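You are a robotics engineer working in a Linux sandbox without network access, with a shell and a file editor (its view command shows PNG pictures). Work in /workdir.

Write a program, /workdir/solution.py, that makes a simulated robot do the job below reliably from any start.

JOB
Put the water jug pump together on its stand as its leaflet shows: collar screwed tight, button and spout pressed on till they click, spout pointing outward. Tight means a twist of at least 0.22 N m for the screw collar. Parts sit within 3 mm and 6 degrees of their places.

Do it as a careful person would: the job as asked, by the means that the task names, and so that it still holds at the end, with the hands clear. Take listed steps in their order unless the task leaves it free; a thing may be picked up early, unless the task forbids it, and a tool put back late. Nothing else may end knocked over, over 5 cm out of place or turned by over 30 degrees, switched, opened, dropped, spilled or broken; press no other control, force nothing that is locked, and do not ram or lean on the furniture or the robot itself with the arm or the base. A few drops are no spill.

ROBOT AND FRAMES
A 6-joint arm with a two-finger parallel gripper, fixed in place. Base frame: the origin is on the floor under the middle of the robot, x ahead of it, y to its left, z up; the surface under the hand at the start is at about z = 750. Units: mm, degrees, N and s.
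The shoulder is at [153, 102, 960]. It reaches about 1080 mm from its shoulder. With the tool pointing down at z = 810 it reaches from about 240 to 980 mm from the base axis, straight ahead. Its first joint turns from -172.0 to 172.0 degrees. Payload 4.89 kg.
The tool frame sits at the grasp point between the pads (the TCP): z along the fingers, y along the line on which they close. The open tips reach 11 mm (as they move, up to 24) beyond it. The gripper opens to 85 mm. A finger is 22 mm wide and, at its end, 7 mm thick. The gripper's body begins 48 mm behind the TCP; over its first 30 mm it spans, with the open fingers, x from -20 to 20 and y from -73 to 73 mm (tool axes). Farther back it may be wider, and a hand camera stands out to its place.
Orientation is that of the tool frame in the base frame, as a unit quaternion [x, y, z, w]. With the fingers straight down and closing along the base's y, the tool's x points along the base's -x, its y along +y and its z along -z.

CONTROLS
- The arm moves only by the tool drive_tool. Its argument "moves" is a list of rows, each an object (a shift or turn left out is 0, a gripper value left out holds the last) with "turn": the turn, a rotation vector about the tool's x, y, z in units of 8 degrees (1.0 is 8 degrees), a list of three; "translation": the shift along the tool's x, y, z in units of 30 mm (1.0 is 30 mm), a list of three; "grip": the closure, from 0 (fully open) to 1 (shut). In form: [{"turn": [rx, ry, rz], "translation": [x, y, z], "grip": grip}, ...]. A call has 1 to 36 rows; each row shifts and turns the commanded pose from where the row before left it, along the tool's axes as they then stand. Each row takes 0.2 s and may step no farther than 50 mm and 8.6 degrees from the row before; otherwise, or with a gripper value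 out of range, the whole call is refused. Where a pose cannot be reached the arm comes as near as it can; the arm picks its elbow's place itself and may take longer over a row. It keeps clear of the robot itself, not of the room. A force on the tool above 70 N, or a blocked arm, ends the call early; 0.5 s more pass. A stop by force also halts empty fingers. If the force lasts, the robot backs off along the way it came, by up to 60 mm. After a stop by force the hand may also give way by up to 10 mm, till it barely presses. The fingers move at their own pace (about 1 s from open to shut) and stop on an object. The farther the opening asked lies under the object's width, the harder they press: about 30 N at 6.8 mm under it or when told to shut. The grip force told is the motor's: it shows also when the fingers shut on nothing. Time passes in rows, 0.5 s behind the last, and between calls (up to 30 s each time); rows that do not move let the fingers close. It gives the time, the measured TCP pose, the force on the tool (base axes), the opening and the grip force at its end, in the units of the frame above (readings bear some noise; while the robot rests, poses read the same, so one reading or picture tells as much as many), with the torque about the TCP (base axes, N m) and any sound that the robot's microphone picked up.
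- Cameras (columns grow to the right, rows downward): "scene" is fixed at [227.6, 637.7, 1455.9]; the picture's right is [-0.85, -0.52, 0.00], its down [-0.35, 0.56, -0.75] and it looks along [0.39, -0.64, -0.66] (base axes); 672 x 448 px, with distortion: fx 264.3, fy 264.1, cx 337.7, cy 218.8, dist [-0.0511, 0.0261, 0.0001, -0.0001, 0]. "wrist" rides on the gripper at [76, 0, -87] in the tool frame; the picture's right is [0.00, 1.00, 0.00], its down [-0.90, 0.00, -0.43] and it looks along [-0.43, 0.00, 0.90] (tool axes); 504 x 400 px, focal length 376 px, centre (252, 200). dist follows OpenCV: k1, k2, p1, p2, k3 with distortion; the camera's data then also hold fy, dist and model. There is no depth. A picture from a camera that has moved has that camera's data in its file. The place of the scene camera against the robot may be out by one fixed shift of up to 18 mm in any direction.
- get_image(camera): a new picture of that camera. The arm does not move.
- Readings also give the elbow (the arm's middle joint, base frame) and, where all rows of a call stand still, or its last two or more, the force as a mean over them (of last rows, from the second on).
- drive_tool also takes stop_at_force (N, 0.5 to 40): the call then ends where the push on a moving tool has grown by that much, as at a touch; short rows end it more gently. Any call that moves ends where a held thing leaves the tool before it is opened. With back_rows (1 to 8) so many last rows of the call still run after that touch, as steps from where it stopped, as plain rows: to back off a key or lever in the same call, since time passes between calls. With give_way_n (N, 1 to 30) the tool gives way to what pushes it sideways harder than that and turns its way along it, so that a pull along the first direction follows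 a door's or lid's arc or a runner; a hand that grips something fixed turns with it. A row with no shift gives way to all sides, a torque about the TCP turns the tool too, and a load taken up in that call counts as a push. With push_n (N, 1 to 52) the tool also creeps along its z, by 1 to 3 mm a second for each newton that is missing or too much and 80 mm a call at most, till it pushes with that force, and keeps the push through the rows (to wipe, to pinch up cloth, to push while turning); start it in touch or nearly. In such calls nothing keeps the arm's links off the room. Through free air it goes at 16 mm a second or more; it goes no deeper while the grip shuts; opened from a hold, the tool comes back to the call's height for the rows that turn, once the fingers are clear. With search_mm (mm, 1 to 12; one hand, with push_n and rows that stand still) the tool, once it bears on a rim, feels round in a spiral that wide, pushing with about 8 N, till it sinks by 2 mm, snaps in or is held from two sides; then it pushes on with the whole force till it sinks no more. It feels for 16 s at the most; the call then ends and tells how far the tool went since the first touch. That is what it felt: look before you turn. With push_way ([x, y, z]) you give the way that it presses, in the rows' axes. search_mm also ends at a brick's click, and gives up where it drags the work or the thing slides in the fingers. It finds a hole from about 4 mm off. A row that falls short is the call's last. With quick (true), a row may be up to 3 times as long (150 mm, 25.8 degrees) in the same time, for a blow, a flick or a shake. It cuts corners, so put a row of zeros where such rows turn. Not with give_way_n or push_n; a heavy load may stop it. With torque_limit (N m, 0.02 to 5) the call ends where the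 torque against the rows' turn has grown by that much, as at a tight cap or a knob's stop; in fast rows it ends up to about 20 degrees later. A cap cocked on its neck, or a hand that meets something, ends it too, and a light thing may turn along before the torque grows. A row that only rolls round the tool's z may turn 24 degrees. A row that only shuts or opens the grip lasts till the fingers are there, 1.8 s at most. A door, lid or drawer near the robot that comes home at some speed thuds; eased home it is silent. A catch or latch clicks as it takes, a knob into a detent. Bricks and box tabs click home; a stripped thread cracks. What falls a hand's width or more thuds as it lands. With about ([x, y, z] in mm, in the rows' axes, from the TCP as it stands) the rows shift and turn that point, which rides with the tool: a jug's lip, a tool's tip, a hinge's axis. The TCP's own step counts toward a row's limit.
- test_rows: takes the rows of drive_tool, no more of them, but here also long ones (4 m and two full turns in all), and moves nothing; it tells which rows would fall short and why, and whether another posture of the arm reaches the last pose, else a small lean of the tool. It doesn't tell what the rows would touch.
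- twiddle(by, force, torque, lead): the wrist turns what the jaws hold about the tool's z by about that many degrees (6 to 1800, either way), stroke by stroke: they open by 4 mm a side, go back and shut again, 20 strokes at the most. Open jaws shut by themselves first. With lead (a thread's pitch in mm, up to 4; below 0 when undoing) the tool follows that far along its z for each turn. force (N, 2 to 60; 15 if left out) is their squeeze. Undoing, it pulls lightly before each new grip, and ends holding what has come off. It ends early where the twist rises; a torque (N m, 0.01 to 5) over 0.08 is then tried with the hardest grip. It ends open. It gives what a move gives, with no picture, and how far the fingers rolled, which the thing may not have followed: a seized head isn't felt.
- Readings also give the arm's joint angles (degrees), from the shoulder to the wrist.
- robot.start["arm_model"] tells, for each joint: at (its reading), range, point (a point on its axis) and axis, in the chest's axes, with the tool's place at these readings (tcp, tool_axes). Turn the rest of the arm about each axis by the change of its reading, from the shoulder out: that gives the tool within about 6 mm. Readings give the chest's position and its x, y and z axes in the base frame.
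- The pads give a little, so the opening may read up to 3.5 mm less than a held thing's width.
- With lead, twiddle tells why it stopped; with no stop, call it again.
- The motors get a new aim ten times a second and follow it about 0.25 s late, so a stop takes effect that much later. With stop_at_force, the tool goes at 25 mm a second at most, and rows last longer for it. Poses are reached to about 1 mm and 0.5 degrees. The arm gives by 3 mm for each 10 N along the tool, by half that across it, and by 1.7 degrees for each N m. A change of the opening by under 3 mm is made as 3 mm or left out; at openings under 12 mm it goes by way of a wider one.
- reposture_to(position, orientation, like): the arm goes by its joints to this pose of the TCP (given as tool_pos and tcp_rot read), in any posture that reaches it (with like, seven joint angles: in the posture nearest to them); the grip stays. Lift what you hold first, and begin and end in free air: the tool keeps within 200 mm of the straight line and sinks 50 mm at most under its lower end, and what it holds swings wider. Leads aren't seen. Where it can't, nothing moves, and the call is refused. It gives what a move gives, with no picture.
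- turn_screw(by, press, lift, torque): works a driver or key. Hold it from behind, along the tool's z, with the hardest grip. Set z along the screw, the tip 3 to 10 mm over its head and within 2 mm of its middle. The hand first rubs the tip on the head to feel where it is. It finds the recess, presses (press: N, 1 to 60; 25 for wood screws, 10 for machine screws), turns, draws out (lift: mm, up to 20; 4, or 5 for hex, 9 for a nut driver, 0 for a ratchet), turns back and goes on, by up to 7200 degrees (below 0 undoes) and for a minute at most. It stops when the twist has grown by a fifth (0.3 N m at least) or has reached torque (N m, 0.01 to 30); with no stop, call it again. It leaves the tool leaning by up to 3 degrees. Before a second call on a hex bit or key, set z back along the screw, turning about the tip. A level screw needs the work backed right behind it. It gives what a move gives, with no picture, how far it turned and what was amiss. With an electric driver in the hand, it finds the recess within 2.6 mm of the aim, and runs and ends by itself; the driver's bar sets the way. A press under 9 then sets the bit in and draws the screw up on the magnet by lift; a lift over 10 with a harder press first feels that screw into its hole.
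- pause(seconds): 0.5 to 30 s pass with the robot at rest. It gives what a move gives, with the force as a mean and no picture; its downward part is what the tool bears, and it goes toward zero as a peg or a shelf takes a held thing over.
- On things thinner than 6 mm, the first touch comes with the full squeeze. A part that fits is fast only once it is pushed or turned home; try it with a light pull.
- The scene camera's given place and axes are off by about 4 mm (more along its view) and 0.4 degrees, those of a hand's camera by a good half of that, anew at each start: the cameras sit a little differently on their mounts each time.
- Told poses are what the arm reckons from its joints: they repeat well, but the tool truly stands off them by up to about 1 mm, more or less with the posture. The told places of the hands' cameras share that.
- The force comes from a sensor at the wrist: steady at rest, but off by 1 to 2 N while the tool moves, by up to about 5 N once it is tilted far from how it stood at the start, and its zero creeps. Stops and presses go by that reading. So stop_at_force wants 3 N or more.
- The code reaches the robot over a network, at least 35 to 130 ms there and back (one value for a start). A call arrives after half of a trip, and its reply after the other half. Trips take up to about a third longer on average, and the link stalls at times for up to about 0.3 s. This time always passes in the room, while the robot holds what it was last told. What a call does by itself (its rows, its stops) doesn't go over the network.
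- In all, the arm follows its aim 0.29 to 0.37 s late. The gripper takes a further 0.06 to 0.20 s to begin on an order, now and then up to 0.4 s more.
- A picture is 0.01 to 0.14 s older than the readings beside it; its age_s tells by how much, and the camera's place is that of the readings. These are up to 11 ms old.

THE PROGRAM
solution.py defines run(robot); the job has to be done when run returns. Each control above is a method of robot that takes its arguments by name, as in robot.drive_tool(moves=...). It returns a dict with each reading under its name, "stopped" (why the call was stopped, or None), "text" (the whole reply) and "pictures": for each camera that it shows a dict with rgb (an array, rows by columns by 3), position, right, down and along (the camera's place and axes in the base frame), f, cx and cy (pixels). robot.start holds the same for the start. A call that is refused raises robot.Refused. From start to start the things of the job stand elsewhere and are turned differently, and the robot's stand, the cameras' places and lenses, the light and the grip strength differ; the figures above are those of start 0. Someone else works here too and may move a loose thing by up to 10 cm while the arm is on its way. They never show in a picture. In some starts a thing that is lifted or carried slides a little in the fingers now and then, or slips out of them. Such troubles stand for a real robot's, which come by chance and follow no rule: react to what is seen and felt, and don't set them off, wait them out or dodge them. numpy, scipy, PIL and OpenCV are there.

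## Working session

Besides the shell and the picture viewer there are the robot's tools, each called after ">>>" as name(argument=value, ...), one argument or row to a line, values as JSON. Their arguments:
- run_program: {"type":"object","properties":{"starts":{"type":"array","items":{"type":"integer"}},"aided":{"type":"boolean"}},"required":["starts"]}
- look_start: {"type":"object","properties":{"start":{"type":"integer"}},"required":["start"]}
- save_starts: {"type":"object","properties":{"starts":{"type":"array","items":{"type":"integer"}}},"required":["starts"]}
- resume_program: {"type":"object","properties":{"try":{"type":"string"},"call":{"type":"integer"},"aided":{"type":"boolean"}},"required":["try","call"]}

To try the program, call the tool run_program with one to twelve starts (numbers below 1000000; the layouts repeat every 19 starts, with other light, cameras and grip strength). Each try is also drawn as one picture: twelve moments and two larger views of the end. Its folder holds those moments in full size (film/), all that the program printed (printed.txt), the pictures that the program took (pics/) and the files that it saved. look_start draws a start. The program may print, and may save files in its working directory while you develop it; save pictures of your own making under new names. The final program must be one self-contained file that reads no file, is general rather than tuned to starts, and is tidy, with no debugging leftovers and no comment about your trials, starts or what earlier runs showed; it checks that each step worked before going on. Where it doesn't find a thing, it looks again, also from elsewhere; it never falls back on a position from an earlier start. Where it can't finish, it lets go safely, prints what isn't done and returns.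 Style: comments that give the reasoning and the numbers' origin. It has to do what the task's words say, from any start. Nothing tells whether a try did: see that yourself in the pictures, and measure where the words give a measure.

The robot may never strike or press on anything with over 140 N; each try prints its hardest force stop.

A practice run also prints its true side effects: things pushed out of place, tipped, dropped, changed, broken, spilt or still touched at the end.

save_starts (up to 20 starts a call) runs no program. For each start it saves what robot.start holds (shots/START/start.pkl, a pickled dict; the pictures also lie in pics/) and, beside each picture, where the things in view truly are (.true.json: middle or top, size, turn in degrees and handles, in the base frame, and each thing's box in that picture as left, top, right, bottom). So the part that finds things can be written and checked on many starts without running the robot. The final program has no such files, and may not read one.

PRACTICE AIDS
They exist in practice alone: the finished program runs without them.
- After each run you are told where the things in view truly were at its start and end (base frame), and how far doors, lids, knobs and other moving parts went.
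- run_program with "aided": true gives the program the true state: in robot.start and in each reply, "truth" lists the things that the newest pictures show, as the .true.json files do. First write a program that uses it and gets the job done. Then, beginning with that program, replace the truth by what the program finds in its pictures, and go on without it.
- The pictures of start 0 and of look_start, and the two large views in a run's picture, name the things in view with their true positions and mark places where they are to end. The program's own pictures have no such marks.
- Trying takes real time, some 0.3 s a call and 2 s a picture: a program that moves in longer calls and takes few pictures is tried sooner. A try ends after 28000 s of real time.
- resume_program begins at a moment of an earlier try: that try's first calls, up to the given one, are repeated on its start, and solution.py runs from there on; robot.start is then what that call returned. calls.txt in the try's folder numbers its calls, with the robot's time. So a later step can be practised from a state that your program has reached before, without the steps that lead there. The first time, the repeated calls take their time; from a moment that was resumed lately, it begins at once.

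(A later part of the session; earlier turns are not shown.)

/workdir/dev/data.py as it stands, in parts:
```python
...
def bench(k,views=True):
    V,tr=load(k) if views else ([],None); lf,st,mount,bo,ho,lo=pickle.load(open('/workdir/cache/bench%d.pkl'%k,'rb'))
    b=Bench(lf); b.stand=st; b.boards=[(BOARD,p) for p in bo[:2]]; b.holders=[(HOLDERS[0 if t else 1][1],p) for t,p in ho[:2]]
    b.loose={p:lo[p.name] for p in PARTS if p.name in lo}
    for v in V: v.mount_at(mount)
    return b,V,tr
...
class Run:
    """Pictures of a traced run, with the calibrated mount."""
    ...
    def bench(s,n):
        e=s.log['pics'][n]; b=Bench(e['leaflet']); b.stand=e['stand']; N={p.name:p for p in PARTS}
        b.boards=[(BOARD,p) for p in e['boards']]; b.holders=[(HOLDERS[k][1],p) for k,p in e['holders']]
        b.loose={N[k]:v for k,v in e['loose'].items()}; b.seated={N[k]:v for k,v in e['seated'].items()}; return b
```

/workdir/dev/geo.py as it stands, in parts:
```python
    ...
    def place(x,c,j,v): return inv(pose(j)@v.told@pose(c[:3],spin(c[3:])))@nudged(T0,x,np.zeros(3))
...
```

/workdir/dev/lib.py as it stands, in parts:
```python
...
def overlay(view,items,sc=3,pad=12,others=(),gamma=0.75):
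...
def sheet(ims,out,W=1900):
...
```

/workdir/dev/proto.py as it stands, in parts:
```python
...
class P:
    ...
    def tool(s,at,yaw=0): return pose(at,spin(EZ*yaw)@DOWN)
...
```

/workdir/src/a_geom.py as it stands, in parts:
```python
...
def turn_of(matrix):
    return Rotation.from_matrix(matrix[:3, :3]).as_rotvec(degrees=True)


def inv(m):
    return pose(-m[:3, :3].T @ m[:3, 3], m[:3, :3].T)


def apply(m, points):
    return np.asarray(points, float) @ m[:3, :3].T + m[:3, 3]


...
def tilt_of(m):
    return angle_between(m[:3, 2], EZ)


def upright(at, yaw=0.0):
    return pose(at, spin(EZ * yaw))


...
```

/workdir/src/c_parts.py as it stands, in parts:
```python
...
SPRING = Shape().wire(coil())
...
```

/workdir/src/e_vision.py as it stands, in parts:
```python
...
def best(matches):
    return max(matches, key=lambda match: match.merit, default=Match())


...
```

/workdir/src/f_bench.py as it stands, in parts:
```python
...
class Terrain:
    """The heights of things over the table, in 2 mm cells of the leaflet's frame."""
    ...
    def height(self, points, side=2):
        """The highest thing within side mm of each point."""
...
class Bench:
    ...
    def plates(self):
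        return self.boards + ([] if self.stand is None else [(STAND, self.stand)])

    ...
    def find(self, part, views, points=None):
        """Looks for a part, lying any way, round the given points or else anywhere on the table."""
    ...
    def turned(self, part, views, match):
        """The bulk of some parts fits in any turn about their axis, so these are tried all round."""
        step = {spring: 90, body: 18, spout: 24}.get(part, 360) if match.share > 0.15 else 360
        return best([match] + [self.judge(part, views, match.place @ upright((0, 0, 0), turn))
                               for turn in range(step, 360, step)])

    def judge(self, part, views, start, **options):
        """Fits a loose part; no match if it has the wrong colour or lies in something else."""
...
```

```bash
cd /workdir && cat dev/t_find.py dev/data.py dev/lib.py; time OMP_NUM_THREADS=1 python3 dev/t_find.py "range(19)" 2>&1 | tail -40
```

```text
exec(open('/workdir/dev/data.py').read())
for k in eval(sys.argv[1]):
    V,tr=load(k); t0=time.time(); t=tr['pump leaflet']
    b=Bench(fit(LEAFLET,V[:15],upright((*t['centre'][:2],750),t['yaw']),FLAT).place)
    S=V[5:15]; m2=b.find_stand(V[15:16]); sh,b.stand,mount=calibrate(V[15:],m2.place,MOUNT)
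    for v in V: v.mount_at(mount)
    t2=time.time(); b.find_boards(S); t3=time.time()
    out=[]
    for part in (body, collar, bung, button, ring, spout, bellows, spring, riser):
        m=b.find(part,S)
        if m.share>SURE: b.loose[part]=m.place
        out.append((err(part,m.place,tr[part.name]) if m.count and part.name in tr else part.name+' NONE')+' %.2f'%m.share)
    print(k,'%.2f'%sh,len(b.boards),' | '.join(out),'times %.0f %.0f'%(t3-t2,time.time()-t3),flush=True)
    pickle.dump((b.leaflet,b.stand,mount,[p for _,p in b.boards],[(int(s.bounds[1,2])>35,p) for s,p in b.holders],{p.name:T for p,T in b.loose.items()}),open('/workdir/cache/bench%d.pkl'%k,'wb'))
exec(open('/workdir/dev/lib.py').read())
MOUNT=pose((77.05,-0.15,-86.25),np.array([[0,1,0],[-0.9024,0,-0.4309],[-0.4309,0,0.9024]]).T)
def load(k):
    d=glob.glob('/workdir/runs/02[23]_start%d'%(38+k))[0]
    L=pickle.load(open(d+'/log.pkl','rb')); truth={}
    for e in L[::-1]:
        for t in e[3]: truth.setdefault(t['name'],t)
    return [View(e[1],e[2],MOUNT,MOUNT) for e in L],truth
def err(part,place,t):
    c=apply(place,part.shape.middle); return '%s %.0f,%.0f t%d/%d'%(part.name.split()[1][:4],norm((c-t['centre'])[:2]),(c-t['centre'])[2],tilt_of(place),t['tilt'])
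def bench(k,views=True):
    V,tr=load(k) if views else ([],None); lf,st,mount,bo,ho,lo=pickle.load(open('/workdir/cache/bench%d.pkl'%k,'rb'))
    b=Bench(lf); b.stand=st; b.boards=[(BOARD,p) for p in bo[:2]]; b.holders=[(HOLDERS[0 if t else 1][1],p) for t,p in ho[:2]]
    b.loose={p:lo[p.name] for p in PARTS if p.name in lo}
    for v in V: v.mount_at(mount)
    return b,V,tr
def pic(run,call,gap=85,shift=None,mount=None):
    f='/workdir/runs/%s/pics/%03d_wrist'%(run,call); p=json.load(open(f+'.json')); p['rgb']=cv2.imread(f+'.png')[:,:,::-1].copy()
    return View(p,gap,MOUNT,mount if mount is not None else pose(shift)@MOUNT if shift is not None else MOUNT)
def calls(run): return sorted(int(os.path.basename(f).split('_')[0]) for f in glob.glob('/workdir/runs/%s/pics/*_wrist.png'%run))[1:]
class Run:
    """Pictures of a traced run, with the calibrated mount."""
    def __init__(s,run):
        s.run=run; s.C=calls(run); f='/workdir/cache/%s.pkl'%run
        if os.path.exists('/workdir/runs/%s/log.pkl'%run):
            s.log=pickle.load(open('/workdir/runs/%s/log.pkl'%run,'rb')); s.told,s.mount,s.stand=s.log['told'],s.log['mount'],s.log['stand']; return
        s.log=None
        st=pickle.load(open('/workdir/shots/%s/start.pkl'%run.split('start')[1],'rb'))
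        s.told=s.mount=inv(pose(st['tool_pos'],Rotation.from_quat(st['tcp_rot']).as_matrix()))@camera_of(st['pictures']['wrist'])
        if not os.path.exists(f):
            import re
            m=re.search(r'\d+ +(\d+) +\d+ explore +stand \[([^\]]*)\] t\S+ y(\S+)',open('/workdir/runs/%s/printed.txt'%run).read())
            n=int(m[1]); pickle.dump(calibrate([s(k) for k in range(n-3,n+1)],upright([float(x) for x in m[2].split()],float(m[3])),s.told)[1:],open(f,'wb'))
        s.stand,s.mount=pickle.load(open(f,'rb'))
    def __call__(s,n,gap=85):
        if s.log: gap=s.log['pics'][n]['gap']
        f='/workdir/runs/%s/pics/%03d_wrist'%(s.run,s.C[n-1]); p=json.load(open(f+'.json')); p['rgb']=cv2.imread(f+'.png')[:,:,::-1].copy()
        return View(p,gap,s.told,s.mount)
    def bench(s,n):
        e=s.log['pics'][n]; b=Bench(e['leaflet']); b.stand=e['stand']; N={p.name:p for p in PARTS}
        b.boards=[(BOARD,p) for p in e['boards']]; b.holders=[(HOLDERS[k][1],p) for k,p in e['holders']]
        b.loose={N[k]:v for k,v in e['loose'].items()}; b.seated={N[k]:v for k,v in e['seated'].items()}; return b
import glob,pickle,json,time,sys,os
for _f in sorted(glob.glob('/workdir/src/[a-z]_*.py')): exec(compile(open(_f).read(),_f,'exec'))
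def overlay(view,items,sc=3,pad=12,others=(),gamma=0.75):
    pts=[view.edges(s,inv(view.camera)@T,others)[1] for s,T in items]
    allp=np.concatenate(pts)
    if not len(allp): return np.zeros((50,50,3),np.uint8)
    lo=np.maximum(allp.min(0)-pad,0).astype(int); hi=(allp.max(0)+pad).astype(int)
    im=view.rgb[lo[1]:hi[1],lo[0]:hi[0],::-1]
    im=cv2.resize((255*(im/255.)**gamma).astype(np.uint8),None,fx=sc,fy=sc,interpolation=cv2.INTER_CUBIC)
    for k,uv in enumerate(pts):
        for p in uv: cv2.circle(im,tuple(np.round(((p-lo+0.5)*sc-0.5)*8).astype(int)),8,[(0,255,0),(255,0,255),(0,255,255)][k%3],-1,cv2.LINE_AA,3)
    return im[::-1,::-1].copy()
def sheet(ims,out,W=1900):
    rows=[[]]
    for i in ims:
        if sum(j.shape[1] for j in rows[-1])+i.shape[1]>W and rows[-1]: rows.append([])
        rows[-1].append(i)
    R=[]
    for r in rows:
        h=max(i.shape[0] for i in r); x=np.hstack([np.pad(i,((0,h-i.shape[0]),(0,0),(0,0))) for i in r]); R.append(x)
    w=max(r.shape[1] for r in R)
    cv2.imwrite(out,np.vstack([np.pad(r,((0,0),(0,w-r.shape[1]),(0,0))) for r in R]))
np.set_printoptions(precision=2,suppress=True,linewidth=160)
0 0.79 2 body 37,-5 t11/10 0.46 | coll 1,1 t12/12 0.61 | bung 1,2 t12/16 0.68 | butt 1,3 t0/0 0.79 | ring 1,1 t3/0 0.68 | spou 1,0 t2/2 0.68 | bell 1,2 t0/0 0.53 | spri 1,2 t1/0 0.43 | tube 5,6 t22/0 0.54 times 3 25
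1 0.73 2 body 1,3 t0/0 0.62 | coll 1,2 t10/9 0.73 | bung 0,2 t0/0 0.74 | butt 0,3 t0/0 0.86 | ring 1,1 t4/0 0.87 | spou 1,1 t2/2 0.72 | bell 1,3 t0/0 0.61 | spri 1,5 t0/0 0.38 | tube 1,3 t0/0 0.68 times 3 19
2 0.78 2 body 1,2 t9/10 0.67 | coll 0,2 t2/0 0.84 | bung 1,2 t1/0 0.77 | butt 0,2 t1/0 0.82 | ring 0,2 t0/0 0.81 | spou 1,2 t1/2 0.68 | bell 0,2 t0/0 0.53 | spri 2,4 t1/0 0.39 | tube 1,2 t0/0 0.70 times 3 20
3 0.77 2 body 1,2 t0/0 0.72 | coll 1,2 t12/11 0.77 | bung 1,1 t25/25 0.86 | butt 1,2 t1/0 0.88 | ring 1,2 t1/0 0.79 | spou 1,1 t2/2 0.73 | bell 1,3 t1/0 0.62 | spri 3,4 t2/0 0.48 | tube 1,2 t0/0 0.71 times 3 17
4 0.76 2 body 1,2 t9/9 0.69 | coll 1,3 t1/0 0.84 | bung 1,2 t1/0 0.81 | butt 1,2 t0/0 0.89 | ring 1,3 t1/0 0.87 | spou 1,2 t1/2 0.65 | bell 1,3 t0/0 0.57 | spri 2,4 t2/0 0.41 | tube 1,3 t0/0 0.57 times 3 23
5 0.74 2 body 1,3 t0/0 0.62 | coll 1,1 t2/0 0.83 | bung 1,1 t1/0 0.83 | butt 0,2 t1/0 0.81 | ring 1,2 t0/0 0.88 | spou 1,2 t2/2 0.75 | bell 1,3 t0/0 0.52 | spri 1,4 t1/0 0.44 | tube 1,3 t0/0 0.71 times 3 17
6 0.80 2 body 0,3 t0/0 0.68 | coll 0,2 t1/0 0.82 | bung 1,2 t2/0 0.81 | butt 0,1 t4/0 0.90 | ring 1,3 t0/0 0.84 | spou 1,1 t2/2 0.72 | bell 0,2 t0/0 0.60 | spri 10,2 t20/0 0.34 | tube 1,3 t0/0 0.68 times 4 32
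7 0.72 2 body 1,2 t8/9 0.61 | coll 0,2 t6/9 0.79 | bung 1,2 t1/0 0.77 | butt 0,1 t2/0 0.84 | ring 1,2 t1/0 0.78 | spou 0,1 t1/2 0.68 | bell 1,2 t0/0 0.54 | spri 1,4 t0/0 0.32 | tube 0,3 t0/0 0.59 times 3 15
8 0.77 2 body 1,3 t1/0 0.55 | coll 1,3 t1/0 0.79 | bung 1,2 t3/0 0.76 | butt 1,3 t2/0 0.74 | ring 1,2 t1/0 0.77 | spou 2,2 t2/2 0.71 | bell 1,3 t0/0 0.50 | spri 0,4 t1/0 0.45 | tube 2,2 t0/0 0.63 times 3 24
9 0.29 2 body 3,2 t0/0 0.73 | coll 4,0 t1/0 0.82 | bung 5,3 t0/0 0.80 | butt 4,2 t2/0 0.74 | ring 4,2 t35/34 0.68 | spou 4,3 t2/2 0.61 | bell 6,1 t94/96 0.59 | spri 4,2 t1/0 0.45 | tube 4,1 t0/0 0.56 times 3 17
10 0.73 2 body 0,4 t0/0 0.62 | coll 1,-1 t14/16 0.79 | bung 1,1 t0/0 0.78 | butt 1,2 t19/19 0.79 | ring 1,1 t4/0 0.70 | spou 1,3 t1/2 0.60 | bell 0,1 t0/0 0.59 | spri 2,4 t3/0 0.31 | tube 1,3 t0/0 0.63 times 3 26
11 0.76 2 body 1,3 t0/0 0.73 | coll 1,2 t9/10 0.80 | bung 1,2 t0/0 0.81 | butt 1,2 t1/0 0.88 | ring 1,2 t0/0 0.87 | spou 1,0 t2/2 0.72 | bell 0,2 t0/0 0.55 | spri 4,-9 t0/0 0.39 | tube 1,2 t0/0 0.56 times 3 25
12 0.80 2 body 1,1 t0/0 0.71 | coll 1,2 t1/0 0.80 | bung 1,2 t17/16 0.76 | butt 1,2 t1/0 0.82 | ring 2,3 t1/0 0.75 | spou 2,1 t1/2 0.69 | bell 2,2 t0/0 0.58 | spri 1,7 t2/0 0.42 | tube 1,2 t1/0 0.65 times 3 13
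13 0.77 2 body 1,4 t0/0 0.63 | coll 1,2 t1/0 0.72 | bung 1,2 t23/22 0.70 | butt 1,2 t2/0 0.87 | ring 1,1 t3/0 0.90 | spou 0,0 t2/2 0.70 | bell 1,2 t0/0 0.69 | spri 2,2 t4/0 0.40 | tube 2,4 t0/0 0.59 times 3 16
14 0.78 2 body 1,3 t0/0 0.65 | coll 2,-4 t0/0 0.86 | bung 0,1 t1/0 0.82 | butt 1,2 t2/0 0.87 | ring 1,3 t1/0 0.84 | spou 0,1 t2/2 0.73 | bell 0,1 t0/0 0.64 | spri 1,5 t2/0 0.44 | tube 1,2 t1/0 0.78 times 3 14
15 0.78 2 body 1,0 t10/10 0.76 | coll 0,2 t1/0 0.83 | bung 1,2 t1/0 0.80 | butt 1,2 t2/0 0.85 | ring 1,4 t0/0 0.85 | spou 1,1 t2/2 0.62 | bell 1,2 t0/0 0.55 | spri 0,6 t1/0 0.45 | tube 1,4 t0/0 0.68 times 3 31
16 0.79 2 body 1,3 t0/0 0.69 | coll 1,2 t8/9 0.82 | bung 2,1 t2/0 0.82 | butt 1,3 t1/0 0.79 | ring 1,3 t1/0 0.88 | spou 1,0 t1/2 0.74 | bell 1,2 t0/0 0.63 | spri 1,4 t1/0 0.47 | tube 2,3 t1/0 0.55 times 3 24
17 0.71 2 body 1,2 t7/8 0.52 | coll 2,3 t10/11 0.74 | bung 1,1 t2/0 0.69 | butt 1,2 t2/0 0.83 | ring 0,2 t0/0 0.76 | spou 1,2 t2/2 0.60 | bell 1,3 t0/0 0.45 | spri 6,6 t11/0 0.34 | tube 0,2 t1/0 0.58 times 3 26
18 0.74 2 body 1,3 t0/0 0.57 | coll 1,1 t1/0 0.71 | bung 1,3 t0/0 0.75 | butt 1,2 t0/0 0.83 | ring 1,2 t26/29 0.72 | spou 0,1 t3/2 0.57 | bell 18,0 t6/68 0.29 | spri 224,4 t34/0 0.26 | tube 0,1 t1/0 0.74 times 4 31
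real	8m40.315s
user	8m33.573s
sys	0m0.870s
```

```bash
cd /workdir && grep -n -A28 "> fit pump spring" runs/034_start88/trace.txt | cut -c1-190 | head -70; echo; grep -h "locate pump spring" runs/03[0-4]_*/trace.txt | cut -c1-150
```

```text
42: 166  50   46 > fit pump spring
43- 171  52   47   locate pump spring [474.4  45.2 750.3] t2.9 y176 ERR [ 0.1 -2.2  0.7] tilt 3/0
44- 179  53   47   take pump spring gap 29.0 force 35 slant 0 pose [-12.   0.  -0.  -4.]
45- 181  54   48   in_fingers [-0.  -0.2  0.9] [-0.1 -0.  -0.2] 0.37 ERR [-0.6 -1.4  0. ] tilt 0/0
46- 185  55   48   in_fingers [-0.   0.2 -0.3] [-0.6 -0.   1.2] 0.33 ERR [ 0.  -0.9  0.2] tilt 1/0
47- 187  56   48   in_fingers [-13.5  -0.2  12.5] [ 0.3 12.3  0.8] 0.39 ERR [ 13.2  -3.5 -12.8] tilt 12/1
48- 187  56   48   line_up pump spring False False
49- 192  57   48   in_fingers [ 0.  -0.2 -0.1] [0.1 0.  0.1] 0.36 ERR [15.7 -4.1 -9.7] tilt 0/12
50- 194  58   49   in_fingers [ 1.   0.  -3.7] [-0.4 -6.   0.2] 0.47 ERR [13.5 -3.2 -6.6] tilt 6/12
51- 194  58   49   line_up pump spring False False
52- 199  59   49   in_fingers [ 0.  -0.1  0.1] [-0.2  0.   0.1] 0.46 ERR [12.7 -3.9 -7.9] tilt 0/6
53- 201  60   49   in_fingers [ 0.  -0.1  0.1] [-0.3  0.   0.5] 0.45 ERR [13.  -3.2 -8.2] tilt 0/6
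54- 203  60   50   drive 4 False tcp [607.1  12.3 905. ] F [-0.1, 0.6, -0.1] T [-0.13, -0.05, -0.01] gap 29.0/34.3 stopped in row 11: the force on the tool changed by as much  []
55- 205  60   50   drive 4 False tcp [608.4  12.5 904.9] F [0.5, 0.0, 0.2] T [-0.03, 0.02, 0.0] gap 28.7/34.6 stopped in row 6: the force on the tool changed by as much a []
56- 207  60   50   drive 4 False tcp [606.1  12.5 904.8] F [0.2, 0.3, -0.1] T [-0.05, 0.0, -0.01] gap 28.7/33.6 stopped in row 7: the force on the tool changed by as much a []
57- 209  60   50   drive 4 False tcp [607.5  13.3 904.9] F [0.1, 0.2, 0.0] T [-0.05, -0.01, 0.0] gap 28.7/34.2 stopped in row 5: the force on the tool changed by as much a []
58- 211  60   50   drive 4 False tcp [606.   11.3 904.9] F [0.1, 0.1, 0.1] T [-0.05, -0.02, 0.02] gap 28.7/33.8 stopped in row 6: the force on the tool changed by as much a []
59- 213  60   50   drive 4 False tcp [606.8  14.1 904.9] F [0.4, -0.1, 0.3] T [-0.02, 0.02, 0.01] gap 28.7/33.7 stopped in row 5: the force on the tool changed by as much a []
60- 215  60   50   drive 4 False tcp [607.7  11.1 904.8] F [0.1, -0.2, 0.1] T [-0.04, -0.02, 0.0] gap 28.7/33.3 stopped in row 6: the force on the tool changed by as much a []
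61- 217  60   50   drive 4 False tcp [608.4  13.  905.1] F [0.2, -0.4, 0.1] T [-0.01, 0.07, -0.02] gap 28.7/33.7 stopped in row 7: the force on the tool changed by as much a []
62- 219  60   50   drive 4 False tcp [605.8  12.1 904.6] F [-0.2, 0.0, -0.1] T [-0.04, -0.08, 0.01] gap 28.7/34.4 stopped in row 7: the force on the tool changed by as much a []
63- 221  60   50   drive 4 False tcp [608.1  13.6 904.6] F [0.1, 0.1, -0.1] T [-0.05, -0.01, 0.01] gap 28.7/33.6 stopped in row 6: the force on the tool changed by as much a []
64- 223  60   50   drive 4 False tcp [605.2  10.9 904.6] F [0.1, 0.4, -0.2] T [-0.08, -0.04, -0.02] gap 28.7/33.1 stopped in row 6: the force on the tool changed by as much a []
65- 225  60   50   drive 4 False tcp [606.3  13.8 904.4] F [0.2, 0.1, -0.4] T [-0.02, -0.05, 0.01] gap 28.7/34.1 stopped in row 7: the force on the tool changed by as much a []
66- 227  60   50   drive 4 False tcp [607.5  10.6 904.6] F [0.3, 0.3, -0.1] T [-0.05, 0.02, 0.01] gap 28.7/34.2 stopped in row 6: the force on the tool changed by as much a []
67- 232  61   50   in_fingers [0.  0.2 0.3] [ 0.1  0.  -0.4] 0.38 ERR [12.9 -3.8 -8.3] tilt 0/5
68- 234  62   50   in_fingers [ 0.   0.1 -0. ] [ 0.2  0.  -0.6] 0.36 ERR [13.1 -2.9 -7.7] tilt 0/5
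69- 236  62   50   drive 4 False tcp [607.1  12.3 904.6] F [0.2, -0.1, -0.3] T [0.01, -0.01, 0.01] gap 28.7/34.2 stopped in row 11: the force on the tool changed by as much  []
70- 238  62   50   drive 4 False tcp [607.6  11.8 904.7] F [0.1, -0.2, 0.5] T [-0.02, 0.01, -0.01] gap 28.7/33.9 stopped in row 6: the force on the tool changed by as much a []
--
87: 266  62   52 > fit pump spring
88- 275  64   52   find pump spring 0.44 [409.9 344.6 747.5] t1.3 y180
89- 275  64   52   locate pump spring [409.9 344.6 747.5] t1.3 y180 ERR [ 1.2 -2.4 -2. ] tilt 1/0
90- 283  65   52   take pump spring gap 28.7 force 36 slant 0 pose [29.  0.  0. -1.]
91- 285  66   53   in_fingers [-2.1 -0.   0.6] [0.1 1.5 2.2] 0.52 ERR [ 2.8  0.4 -2.4] tilt 2/0
92- 289  67   53   in_fingers [-0.  -0.  -0.3] [0.1 0.  0.2] 0.52 ERR [ 2.2 -1.7 -2.4] tilt 0/1
93- 291  68   53   in_fingers [-0.   0.1  0. ] [-0.1  0.  -0.1] 0.50 ERR [ 1.8 -2.1 -2.7] tilt 0/1
94- 293  68   53   drive 4 False tcp [620.2   9.7 895.9] F [0.0, -0.4, 0.0] T [0.01, -0.05, 0.02] gap 28.7/35.7 stopped in row 12: the force on the tool changed by as much  []
95- 295  68   53   drive 4 False tcp [620.2   9.5 881.7] F [0.9, 0.2, -0.1] T [-0.06, 0.03, -0.03] gap 28.7/35.0 stopped in row 21: the force on the tool changed by as much  []
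96- 295  68   53   insert pump spring True at [ 0.  -0.8 77.8] t0.5 y-138
97- 303  70   54   inspect pump spring 1.4 [ 0.1 -1.7 79.4] t0.0 y-149 ERR [-1.2 -0.9  0.8] tilt 0/0
98- 303  70   54 fit pump spring True
99- 303  70   54 > fit pump bellows
100- 309  72   55   find pump bellows 0.40 [ 611.3 -166.5  755.7] t2.5 y-0
101- 309  72   55   locate pump bellows [ 610.6 -166.6  757.4] t0.6 y0 ERR [-1.1 -0.5 -0.6] tilt 1/0
102- 316  73   55   take pump bellows gap 40.3 force 40 slant 0 pose [-30.  -0.   0.   2.]
103- 318  74   55   in_fingers [ 0.5 -0.1 -1. ] [ 0.1  0.6 -0. ] 0.72 ERR [-1.6 -0.   0.6] tilt 1/0
104- 322  75   56   in_fingers [-0. -0. -0.] [ 0.1  0.  -0. ] 0.70 ERR [-0.9 -0.9  1. ] tilt 1/1
105- 324  76   56   in_fingers [0. 0. 0.] [-0.   0.1  0. ] 0.69 ERR [-0.9 -1.1  0.6] tilt 0/1
106- 327  76   56   drive 4 False tcp [623.    8.5 887.6] F [0.4, 0.3, -0.4] T [-0.05, 0.0, 0.0] gap 40.3/39.3 stopped in row 22: the force on the tool changed by as much  []
107- 327  76   56   insert pump bellows True at [ 0.4 -1.3 95. ] t0.1 y106
108- 335  78   57   inspect pump bellows 0.4 [ 0.7 -1.1 94.4] t0.0 y105 ERR [-1.4 -0.7  0.3] tilt 0/0
109- 335  78   57 fit pump bellows True
110- 335  78   57 > fit screw collar
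111- 342  80   57   locate screw collar [ 446.1 -233.5  749. ] t1.4 y-0 ERR [-1.7 -0.6 -1. ] tilt 1/0
112- 350  81   57   take screw collar gap 58.7 force 39 slant 0 pose [-48.  -0.  -0.  -2.]
113- 352  82   57   in_fingers [ 0.4 -0.  -1.4] [0.1 0.3 0. ] 0.75 ERR [-1.4 -0.3  1. ] tilt 0/0
114- 356  83   58   in_fingers [ 0.1 -0.1 -0.1] [ 0.   0.5 -0. ] 0.76 ERR [-1.1 -0.4  1. ] tilt 0/1
115- 358  84   58   in_fingers [ 0.1 -0.  -0.2] [ 0.   0.2 -0. ] 0.70 ERR [-1.7 -0.7  1.7] tilt 1/1

 175  52   53   locate pump spring [936.7 366.7 751.1] t0.6 y78 ERR [-0.4  0.4  1.6] tilt 1/0
 200  62   53   locate pump spring [548.2 523.2 759.5] t0.2 y-16 ERR [0.1 0.2 2. ] tilt 0/0
 178  51   43   locate pump spring [568.9  97.1 750.9] t0.4 y-175 ERR [-0.3  0.9  1.4] tilt 0/0
 174  52   45   locate pump spring [664.4 475.7 751.6] t0.3 y171 ERR [ 0.2 -0.5  2.1] tilt 0/0
 172  52   47   locate pump spring [659.7 215.5 759.4] t0.3 y-99 ERR [-0.4 -0.5  1.8] tilt 0/0
 171  50   43   locate pump spring [473.9  49.7 750.9] t0.3 y78 ERR [-0.1  0.6  1.4] tilt 0/0
 200  56   50   locate pump spring [713.8 496.5 751.1] t0.3 y-98 ERR [-1.2  0.3  1.6] tilt 0/0
 225  62   54   locate pump spring [683.7 242.5 759. ] t0.7 y-100 ERR [-0.5  1.2  1.5] tilt 1/0
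 174  52   46   locate pump spring [497.1 161.2 751.9] t0.4 y-3 ERR [-0.1  0.1  2.3] tilt 0/0
 195  56   53   locate pump spring [664.4 404.5 760. ] t0.4 y102 ERR [0.2 0.3 2.5] tilt 0/0
 286  64   56   locate pump spring [712.5 227.1 759. ] t0.1 y178 ERR [ 0.4 -0.9  1.5] tilt 0/0
 175  52   49   locate pump spring [728.9 147.9 750.9] t0.2 y104 ERR [-0.2  0.9  1.4] tilt 0/0
 200  62   65   locate pump spring [547.9 523.3 759.3] t0.2 y-22 ERR [-0.2  0.2  1.8] tilt 0/0
 174  53   51   locate pump spring [514.8  32.5 751.3] t1.3 y18 ERR [ 0.4 -0.1  1.7] tilt 1/0
 178  54   61   locate pump spring [664.1 404.4 759.6] t0.4 y105 ERR [-0.   0.2  2. ] tilt 0/0
 177  52   57   locate pump spring [477.3 190.7 751. ] t0.3 y6 ERR [-0.8 -0.4  1.5] tilt 0/0
 176  52   52   locate pump spring [894.3 406.3 750.3] t0.0 y131 ERR [-0.7  0.3  0.8] tilt 0/0
 206  57   50   locate pump spring [821.1  39.5 758.6] t0.3 y-0 ERR [-0.   0.5  1.1] tilt 0/0
 178  52   57   locate pump spring [498.2  65.3 750.5] t0.7 y-91 ERR [0.8 0.1 1. ] tilt 1/0
 178  52   56   locate pump spring [ 508.5 -130.5  750.9] t0.3 y-5 ERR [0.4 0.4 1.3] tilt 0/0
 217  62   69   locate pump spring [886.4 324.7 751.2] t0.3 y-161 ERR [-0.6  0.5  1.7] tilt 0/0
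 304  70   73   locate pump spring [463.6 227.7 749.5] t0.1 y110 ERR [-0.4 -0.4 -0. ] tilt 0/0
 177  51   55   locate pump spring [936.7 366.  750.8] t0.2 y31 ERR [-0.4 -0.1  1.3] tilt 0/0
 198  60   55   locate pump spring [547.5 522.7 759. ] t0.2 y-67 ERR [-0.4 -0.2  1.4] tilt 0/0
 170  52   52   locate pump spring [515.   32.6 751.3] t0.4 y9 ERR [0.9 0.3 1.8] tilt 0/0
 166  50   57   locate pump spring [664.1 404.3 759.6] t0.1 y99 ERR [-0.   0.3  2.1] tilt 0/0
 174  52   51   locate pump spring [894.7 406.8 751.1] t0.4 y-164 ERR [-0.4  0.6  1.6] tilt 0/0
 204  58   48   locate pump spring [570.2  97.  751.2] t1.3 y-90 ERR [0.7 0.4 1.6] tilt 1/0
 180  52   50   locate pump spring [664.  476.7 751.1] t0.5 y175 ERR [-0.3  0.6  1.6] tilt 1/0
 171  52   47   locate pump spring [474.4  45.2 750.3] t2.9 y176 ERR [ 0.1 -2.2  0.7] tilt 3/0
 275  64   52   locate pump spring [409.9 344.6 747.5] t1.3 y180 ERR [ 1.2 -2.4 -2. ] tilt 1/0
 201  56   52   locate pump spring [714.  496.1 749.9] t0.2 y-103 ERR [-1.   0.   0.4] tilt 0/0
 228  62   55   locate pump spring [718.8 421.5 748.8] t0.3 y-161 ERR [-1.2  0.4 -0.7] tilt 0/0
 173  52   52   locate pump spring [497.1 162.1 751.1] t0.5 y-3 ERR [-0.  -0.1  1.5] tilt 0/0
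 195  56   55   locate pump spring [664.6 402.4 756.3] t1.1 y92 ERR [ 0.7 -1.  -1.2] tilt 1/0
 192  56   52   locate pump spring [712.1 227.7 758.6] t0.4 y173 ERR [ 0.1 -0.5  1.1] tilt 0/0
 168  50   68   locate pump spring [566.2 150.5 752.8] t0.7 y173 ERR [ 0.8 -0.5  3.2] tilt 1/0
 194  61   70   locate pump spring [727.8 146.7 751.8] t0.3 y105 ERR [-1.4 -0.4  2.3] tilt 0/0
```

```bash
cd /workdir && ls dev; du -sh runs; df -h /workdir | tail -1; grep -n -B2 -A22 "> fit pump spout" runs/034_start86/trace.txt | cut -c1-200 | head -60
```

```text
base.py
brief.sh
build.sh
cal0.py
cal1.py
cal2.py
cal3.py
cal4.py
collect.py
crop.py
data.py
ed.py
geo.py
grid.py
lib.py
p1.py
p2.py
p3.py
p4.py
p5.py
p6.py
proto.py
sheet.py
showlog.py
t1.py
t2.py
t3.py
t64.py
t_cal.py
t_drop.py
t_find.py
t_lay.py
t_plan.py
trace.py
x1.py
2.2G	runs
/dev/vda        252G  3.6G   78G   5% /
103- 372  85   59   press press button (12, 18, 24, 30, 38, 46, 52) 0.5088309495879457
104- 372  85   59 fit press button True
105: 372  85   59 > fit pump spout
106- 378  87   61   locate pump spout [766.4 393.5 765.7] t2.8 y-45 ERR [-0.5  0.9 -1. ] tilt 3/2
107- 385  88   62   take pump spout gap 10.4 force 23 slant 0 pose [19. -1.  2. 64.]
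108- 389  90   62   in_fingers [ 0.   0.1 -0.1] [ 0.   0.  -0.1] 0.83 ERR [-0.3 -0.4 -0.9] tilt 0/1
109- 392  91   62   in_fingers [ 0. -0.  3.] [-0.  0.  0.] 0.59 ERR [-0.   0.7 -2. ] tilt 0/3
110- 392  91   62   follow_stand  gone 1.1
111- 394  92   62   in_fingers [0.  0.  0.8] [-0.  0.  0.] 0.60 ERR [ 0.1 -0.2 -3.1] tilt 0/3
112- 400  93   63   in_fingers [ 0.   0.  -0.5] [ 0.  0. -0.] 0.59 ERR [-0.4  0.3 -2.2] tilt 0/3
113- 402  94   63   in_fingers [ 0.  -0.   0.2] [0. 0. 0.] 0.58 ERR [ 0.1 -0.1 -2.7] tilt 0/3
114- 404  94   63   insert pump spout False at [66.8  0.3 67. ] t0.5 y-0
115- 404  94   63   > set_down 
116- 408  94   64     drive 4 False tcp [438.2 349.4 806.8] F [0.6, -0.5, 0.5] T [0.09, 0.05, -0.01] gap 10.4/23.8 stopped in row 29: the force on the tool changed by as much  []
117- 410  94   64   set_down  
118- 410  94   64 fit pump spout False
119: 410  94   64 > fit pump spout
120- 418  96   65   locate pump spout [427.4 320.8 761. ] t94.7 y80 ERR [-0.9 -0.6  0.4] tilt 95/95
121- 426  97   65   take pump spout gap 10.4 force 28 slant 45 pose [ 14. -47.  17.  15.]
122- 428  98   65   in_fingers [-0.2 -0.   0. ] [-0.4  0.   0.4] 0.66 ERR [-1.7  1.  -0.1] tilt 94/95
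123- 432  99   65   in_fingers [-0.3  0.1 -0.3] [-0.5 -0.   0.4] 0.60 ERR [-0.7  0.  -1.5] tilt 1/3
124- 432  99   65   follow_stand  gone 1.7
125- 434 100   65   in_fingers [-0.  -0.1  0.1] [0.  0.  0.1] 0.72 ERR [-0.4  0.1 -1.6] tilt 0/2
126- 436 100   65   drive 4 False tcp [607.  504.6 877.8] F [-2.3, 1.9, 4.5] T [-0.32, -0.63, 0.18] gap 10.4/27.6 stopped in row 21: the force on the tool changed by as much  []
127- 436 100   65   insert pump spout True at [65.9  0.7 71.9] t0.2 y-60
128- 444 102   66   follow_stand () gone 1.5
129- 444 102   66   inspect pump spout 0.8 [64.2  0.8 73.3] t0.0 y-59 ERR [-1.2  0.  -0.8] tilt 0/0
130- 444 102   66   > correct_spout 
131- 448 104   68     locate pump spout [585.9 511.2 822.7] t0.2 y-103 ERR [-0.9  0.2 -1.2] tilt 0/0
132- 455 105   69     take pump spout gap 10.4 force 28 slant 0 pose [ 32.  -0.  -0. -45.]
133- 464 107   70     inspect pump spout 0.8 [64.3  1.4 73.3] t0.0 y0 ERR [-0.1  0.4 -0.8] tilt 0/0
134- 464 107   70 fit pump spout False
135: 464 107   70 > fit pump spout
136- 468 109   71   inspect pump spout 1.1 [64.2  1.4 73.6] t0.0 y0 ERR [-0.5  0.1 -0.5] tilt 0/0
137- 468 109   71   > correct_spout 
138- 472 111   72     locate pump spout [586.4 511.2 822.6] t0.9 y-45 ERR [-0.4  0.5 -1. ] tilt 1/0
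139- 479 112   73     take pump spout gap 10.4 force 23 slant 0 pose [34. -0. -0. 79.]
140- 481 112   73     drive 12 True tcp [587.5 511.  878.9] F [-0.3, -3.9, 12.3] T [0.0, 0.13, 0.01] gap 10.4/23.3  []
141- 482 112   73     drive 18 True tcp [588.6 509.7 876.4] F [0.8, -8.9, 16.8] T [-0.08, 0.31, 0.01] gap 10.4/23.4  ['heard: snap']
142- 483 112   73     drive 1 True tcp [588.  510.3 877.1] F [1.3, -4.5, 1.5] T [-0.31, -0.08, -0.01] gap 10.4/23.7  []
143- 491 114   74     inspect pump spout 0.2 [64.8  0.9 72.7] t0.0 y-0 ERR [-0.4  0.3 -0.4] tilt 0/0
144- 491 114   74 fit pump spout False
145: 491 114   74 > fit pump spout
146- 495 116   75   inspect pump spout -0.7 [64.8  1.  71.8] t0.0 y0 ERR [-0.2  0.5 -1.3] tilt 0/0
147- 495 116   75 fit pump spout True
148- 497 116   75 end
```

```bash
cd /workdir && cat > dev/t_spr.py <<'EOF'
exec(open('/workdir/dev/data.py').read())
import re
for d in sorted(glob.glob('/workdir/runs/03[34]_*')):
    run=os.path.basename(d); tr=open(d+'/trace.txt').read()
    R=Run(run)
    for m in re.finditer(r'^ *\d+ +(\d+) +\d+ +locate pump spring',tr,re.M):
        n=int(m[1]); views=[R(n-1),R(n)]; b=R.bench(n); t=R.log['pics'][n]['truth']['pump spring']
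        if spring not in b.loose: continue
        st=b.loose.pop(spring); e=lambda M:'%s t%.1f %.2f'%(apply(M.place,SPRING.middle)-t['centre'],tilt_of(M.place),M.share)
        t0=time.time()
        a=b.turned(spring,views,b.judge(spring,views,st)); a=best([a,b.find(spring,views,[apply(st,SPRING.middle)])]); t1=time.time()
        mid=apply(a.place,SPRING.middle)
        c=best([a]+[b.judge(spring,views,a.place@upright((0,0,0),k)) for k in range(45,360,45)])
        beds=Terrain(b.leaflet,b.plates()); g=float(beds.height(mid[None])[0])
        u=best([b.judge(spring,views,upright((*mid[:2],g),k)) for k in range(0,360,45)])
        print(run,e(a),'|',e(c),'|',e(u),'%.1f'%(t1-t0),flush=True)
EOF
OMP_NUM_THREADS=1 python3 dev/t_spr.py
```

```text
033_start64 [-0.15  0.21  1.75] t0.2 0.52 | [-0.21  0.19  1.12] t0.1 0.52 | [-0.14  0.22  2.04] t0.3 0.52 0.7
033_start65 [ 0.38 -0.07  1.75] t1.3 0.53 | [ 0.32 -0.23  2.69] t1.0 0.55 | [ 0.18 -0.33  1.94] t0.6 0.55 0.6
033_start72 [-0.    0.23  2.05] t0.4 0.56 | [-0.    0.23  2.05] t0.4 0.56 | [-0.04  0.23  1.73] t0.3 0.56 0.5
033_start76 [-0.76 -0.43  1.45] t0.3 0.59 | [-0.76 -0.43  1.45] t0.3 0.59 | [-0.76 -0.44  2.11] t0.3 0.59 0.5
033_start77 [-0.65  0.33  0.82] t0.0 0.65 | [-0.58  0.38  1.44] t0.2 0.67 | [-0.6   0.36  1.03] t0.1 0.67 0.5
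033_start78 [-0.03  0.53  1.09] t0.3 0.57 | [-0.03  0.53  1.09] t0.3 0.57 | [-0.03  0.52  1.09] t0.3 0.57 0.5
033_start79 [0.82 0.07 1.03] t0.7 0.59 | [ 0.51 -0.06  0.48] t0.1 0.61 | [ 0.56 -0.05  1.11] t0.1 0.62 0.6
033_start80 [0.36 0.38 1.35] t0.3 0.54 | [0.36 0.38 1.35] t0.3 0.54 | [0.25 0.33 0.87] t0.0 0.56 0.6
033_start81 [-0.65  0.54  1.67] t0.3 0.66 | [-0.68  0.52  0.93] t0.2 0.66 | [-0.65  0.54  1.2 ] t0.3 0.66 0.5
033_start81 [-0.44 -0.39 -0.01] t0.1 0.60 | [-0.41 -0.39  0.81] t0.3 0.62 | [-0.43 -0.4   0.62] t0.2 0.61 0.5
033_start82 [-0.4  -0.08  1.29] t0.2 0.58 | [-0.31 -0.06  1.96] t0.2 0.61 | [-0.34 -0.05  1.64] t0.1 0.60 0.5
033_start83 [-0.45 -0.18  1.45] t0.2 0.58 | [-0.38 -0.13  2.12] t0.1 0.60 | [-0.43 -0.17  1.86] t0.1 0.59 0.5
033_start84 [0.91 0.33 1.81] t0.4 0.57 | [0.91 0.33 1.81] t0.4 0.57 | [0.86 0.27 1.91] t0.3 0.57 0.5
034_start72 [-0.02  0.33  2.12] t0.1 0.56 | [-0.04  0.3   1.28] t0.2 0.56 | [-0.02  0.33  1.9 ] t0.1 0.56 0.5
034_start77 [-0.42  0.58  1.62] t0.4 0.65 | [-0.44  0.53  0.85] t0.1 0.66 | [-0.43  0.55  1.12] t0.2 0.66 0.6
034_start85 [0.74 0.42 1.64] t1.3 0.53 | [ 0.32 -0.01  0.53] t0.2 0.61 | [ 0.31 -0.04  0.59] t0.2 0.61 0.5
034_start86 [-0.29  0.56  1.58] t0.5 0.54 | [-0.29  0.56  1.58] t0.5 0.54 | [-0.28  0.56  1.53] t0.5 0.54 0.5
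034_start88 [ 0.09 -2.21  0.71] t2.9 0.47 | [ 0.09 -2.21  0.71] t2.9 0.47 | [ 0.21 -2.13  0.57] t2.8 0.47 0.6
034_start88 [ 1.18 -2.36 -2.03] t1.3 0.44 | [ 0.74 -1.51 -0.49] t1.8 0.46 | [ 0.49 -1.94  2.04] t0.9 0.47 0.4
034_start89 [-0.95  0.02  0.35] t0.2 0.62 | [-0.95  0.02  0.35] t0.2 0.62 | [-0.98 -0.01  0.64] t0.1 0.63 0.5
034_start89 [-1.23  0.42 -0.68] t0.3 0.59 | [-1.27  0.37  0.46] t0.1 0.62 | [-1.24  0.37  0.8 ] t0.1 0.62 0.5
034_start90 [-0.04 -0.09  1.54] t0.5 0.56 | [-0.04 -0.09  1.54] t0.5 0.56 | [-0.11 -0.16  0.94] t0.2 0.56 0.5
034_start91 [ 0.7  -0.98 -1.22] t1.1 0.46 | [ 0.7  -0.98 -1.22] t1.1 0.46 | [-0.35  0.06  0.93] t0.1 0.51 0.5
034_start92 [ 0.08 -0.48  1.06] t0.4 0.66 | [ 0.08 -0.48  1.06] t0.4 0.66 | [ 0.07 -0.49  1.17] t0.4 0.66 0.5
034_start93 [ 0.77 -0.53  3.23] t0.7 0.51 | [ 0.76 -0.44  1.03] t0.4 0.58 | [ 0.76 -0.44  1.06] t0.4 0.58 0.5
034_start94 [-1.36 -0.38  2.3 ] t0.3 0.58 | [-1.36 -0.38  2.3 ] t0.3 0.58 | [-1.37 -0.38  2.08] t0.2 0.58 0.6
```

```bash
cd /workdir && cat > /tmp/a.py <<'EOF'
exec(open('/workdir/dev/data.py').read())
R=Run('034_start88'); ims=[]
print((R.mount-R.told)[:3,3], turn_of(inv(R.told)@R.mount))
b=R.bench(52); 
for n in (51,52,53):
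    v=R(n); T=R.bench(53).loose[spring]
    ims.append(overlay(v,[(SPRING,T)],sc=4,pad=25))
for n in (54,55,56):
    v=R(n); T=v.tool@R.log['pics'][n]['held'][1]
    ims.append(overlay(v,[(SPRING,T)],sc=3,pad=25))
sheet(ims,'/workdir/pics/a.png')
EOF
OMP_NUM_THREADS=1 python3 /tmp/a.py; grep -E "explore|locate" runs/034_start88/trace.txt | cut -c1-170
```

```text
[ 0.31 -0.64  1.94] [-0.34  0.03  0.27]
   0   0    0 > explore 
  39  18   30 explore  stand [624.   9. 750.] t0.0 y-90 mount [ 0.3 -0.6  1.9] boards 2 missing []
  46  20   31   locate neck bung [625.7 324.7 754.4] t16.4 y119 ERR [-0.3 -1.  -0.9] tilt 16/16
  77  28   36   locate pump body [ 457.5 -118.1  749.8] t0.2 y133 ERR [-1.7 -0.7  0.3] tilt 0/0
 108  36   41   locate riser tube [626.2 398.6 749.4] t0.5 y-0 ERR [ 0.4 -1.2 -0.6] tilt 0/0
 141  44   45   locate valve ring [732.6  38.8 749.1] t1.4 y-180 ERR [-0.6 -1.2 -0.9] tilt 1/0
 171  52   47   locate pump spring [474.4  45.2 750.3] t2.9 y176 ERR [ 0.1 -2.2  0.7] tilt 3/0
 275  64   52   locate pump spring [409.9 344.6 747.5] t1.3 y180 ERR [ 1.2 -2.4 -2. ] tilt 1/0
 309  72   55   locate pump bellows [ 610.6 -166.6  757.4] t0.6 y0 ERR [-1.1 -0.5 -0.6] tilt 1/0
 342  80   57   locate screw collar [ 446.1 -233.5  749. ] t1.4 y-0 ERR [-1.7 -0.6 -1. ] tilt 1/0
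 427  90   59   locate press button [ 529.  -346.5  757.3] t0.7 y0 ERR [-0.9 -0.5 -0.3] tilt 1/0
 472  99   62   locate pump spout [ 678.1 -255.8  765.7] t2.9 y-91 ERR [-1.6  0.  -1.1] tilt 3/2
```

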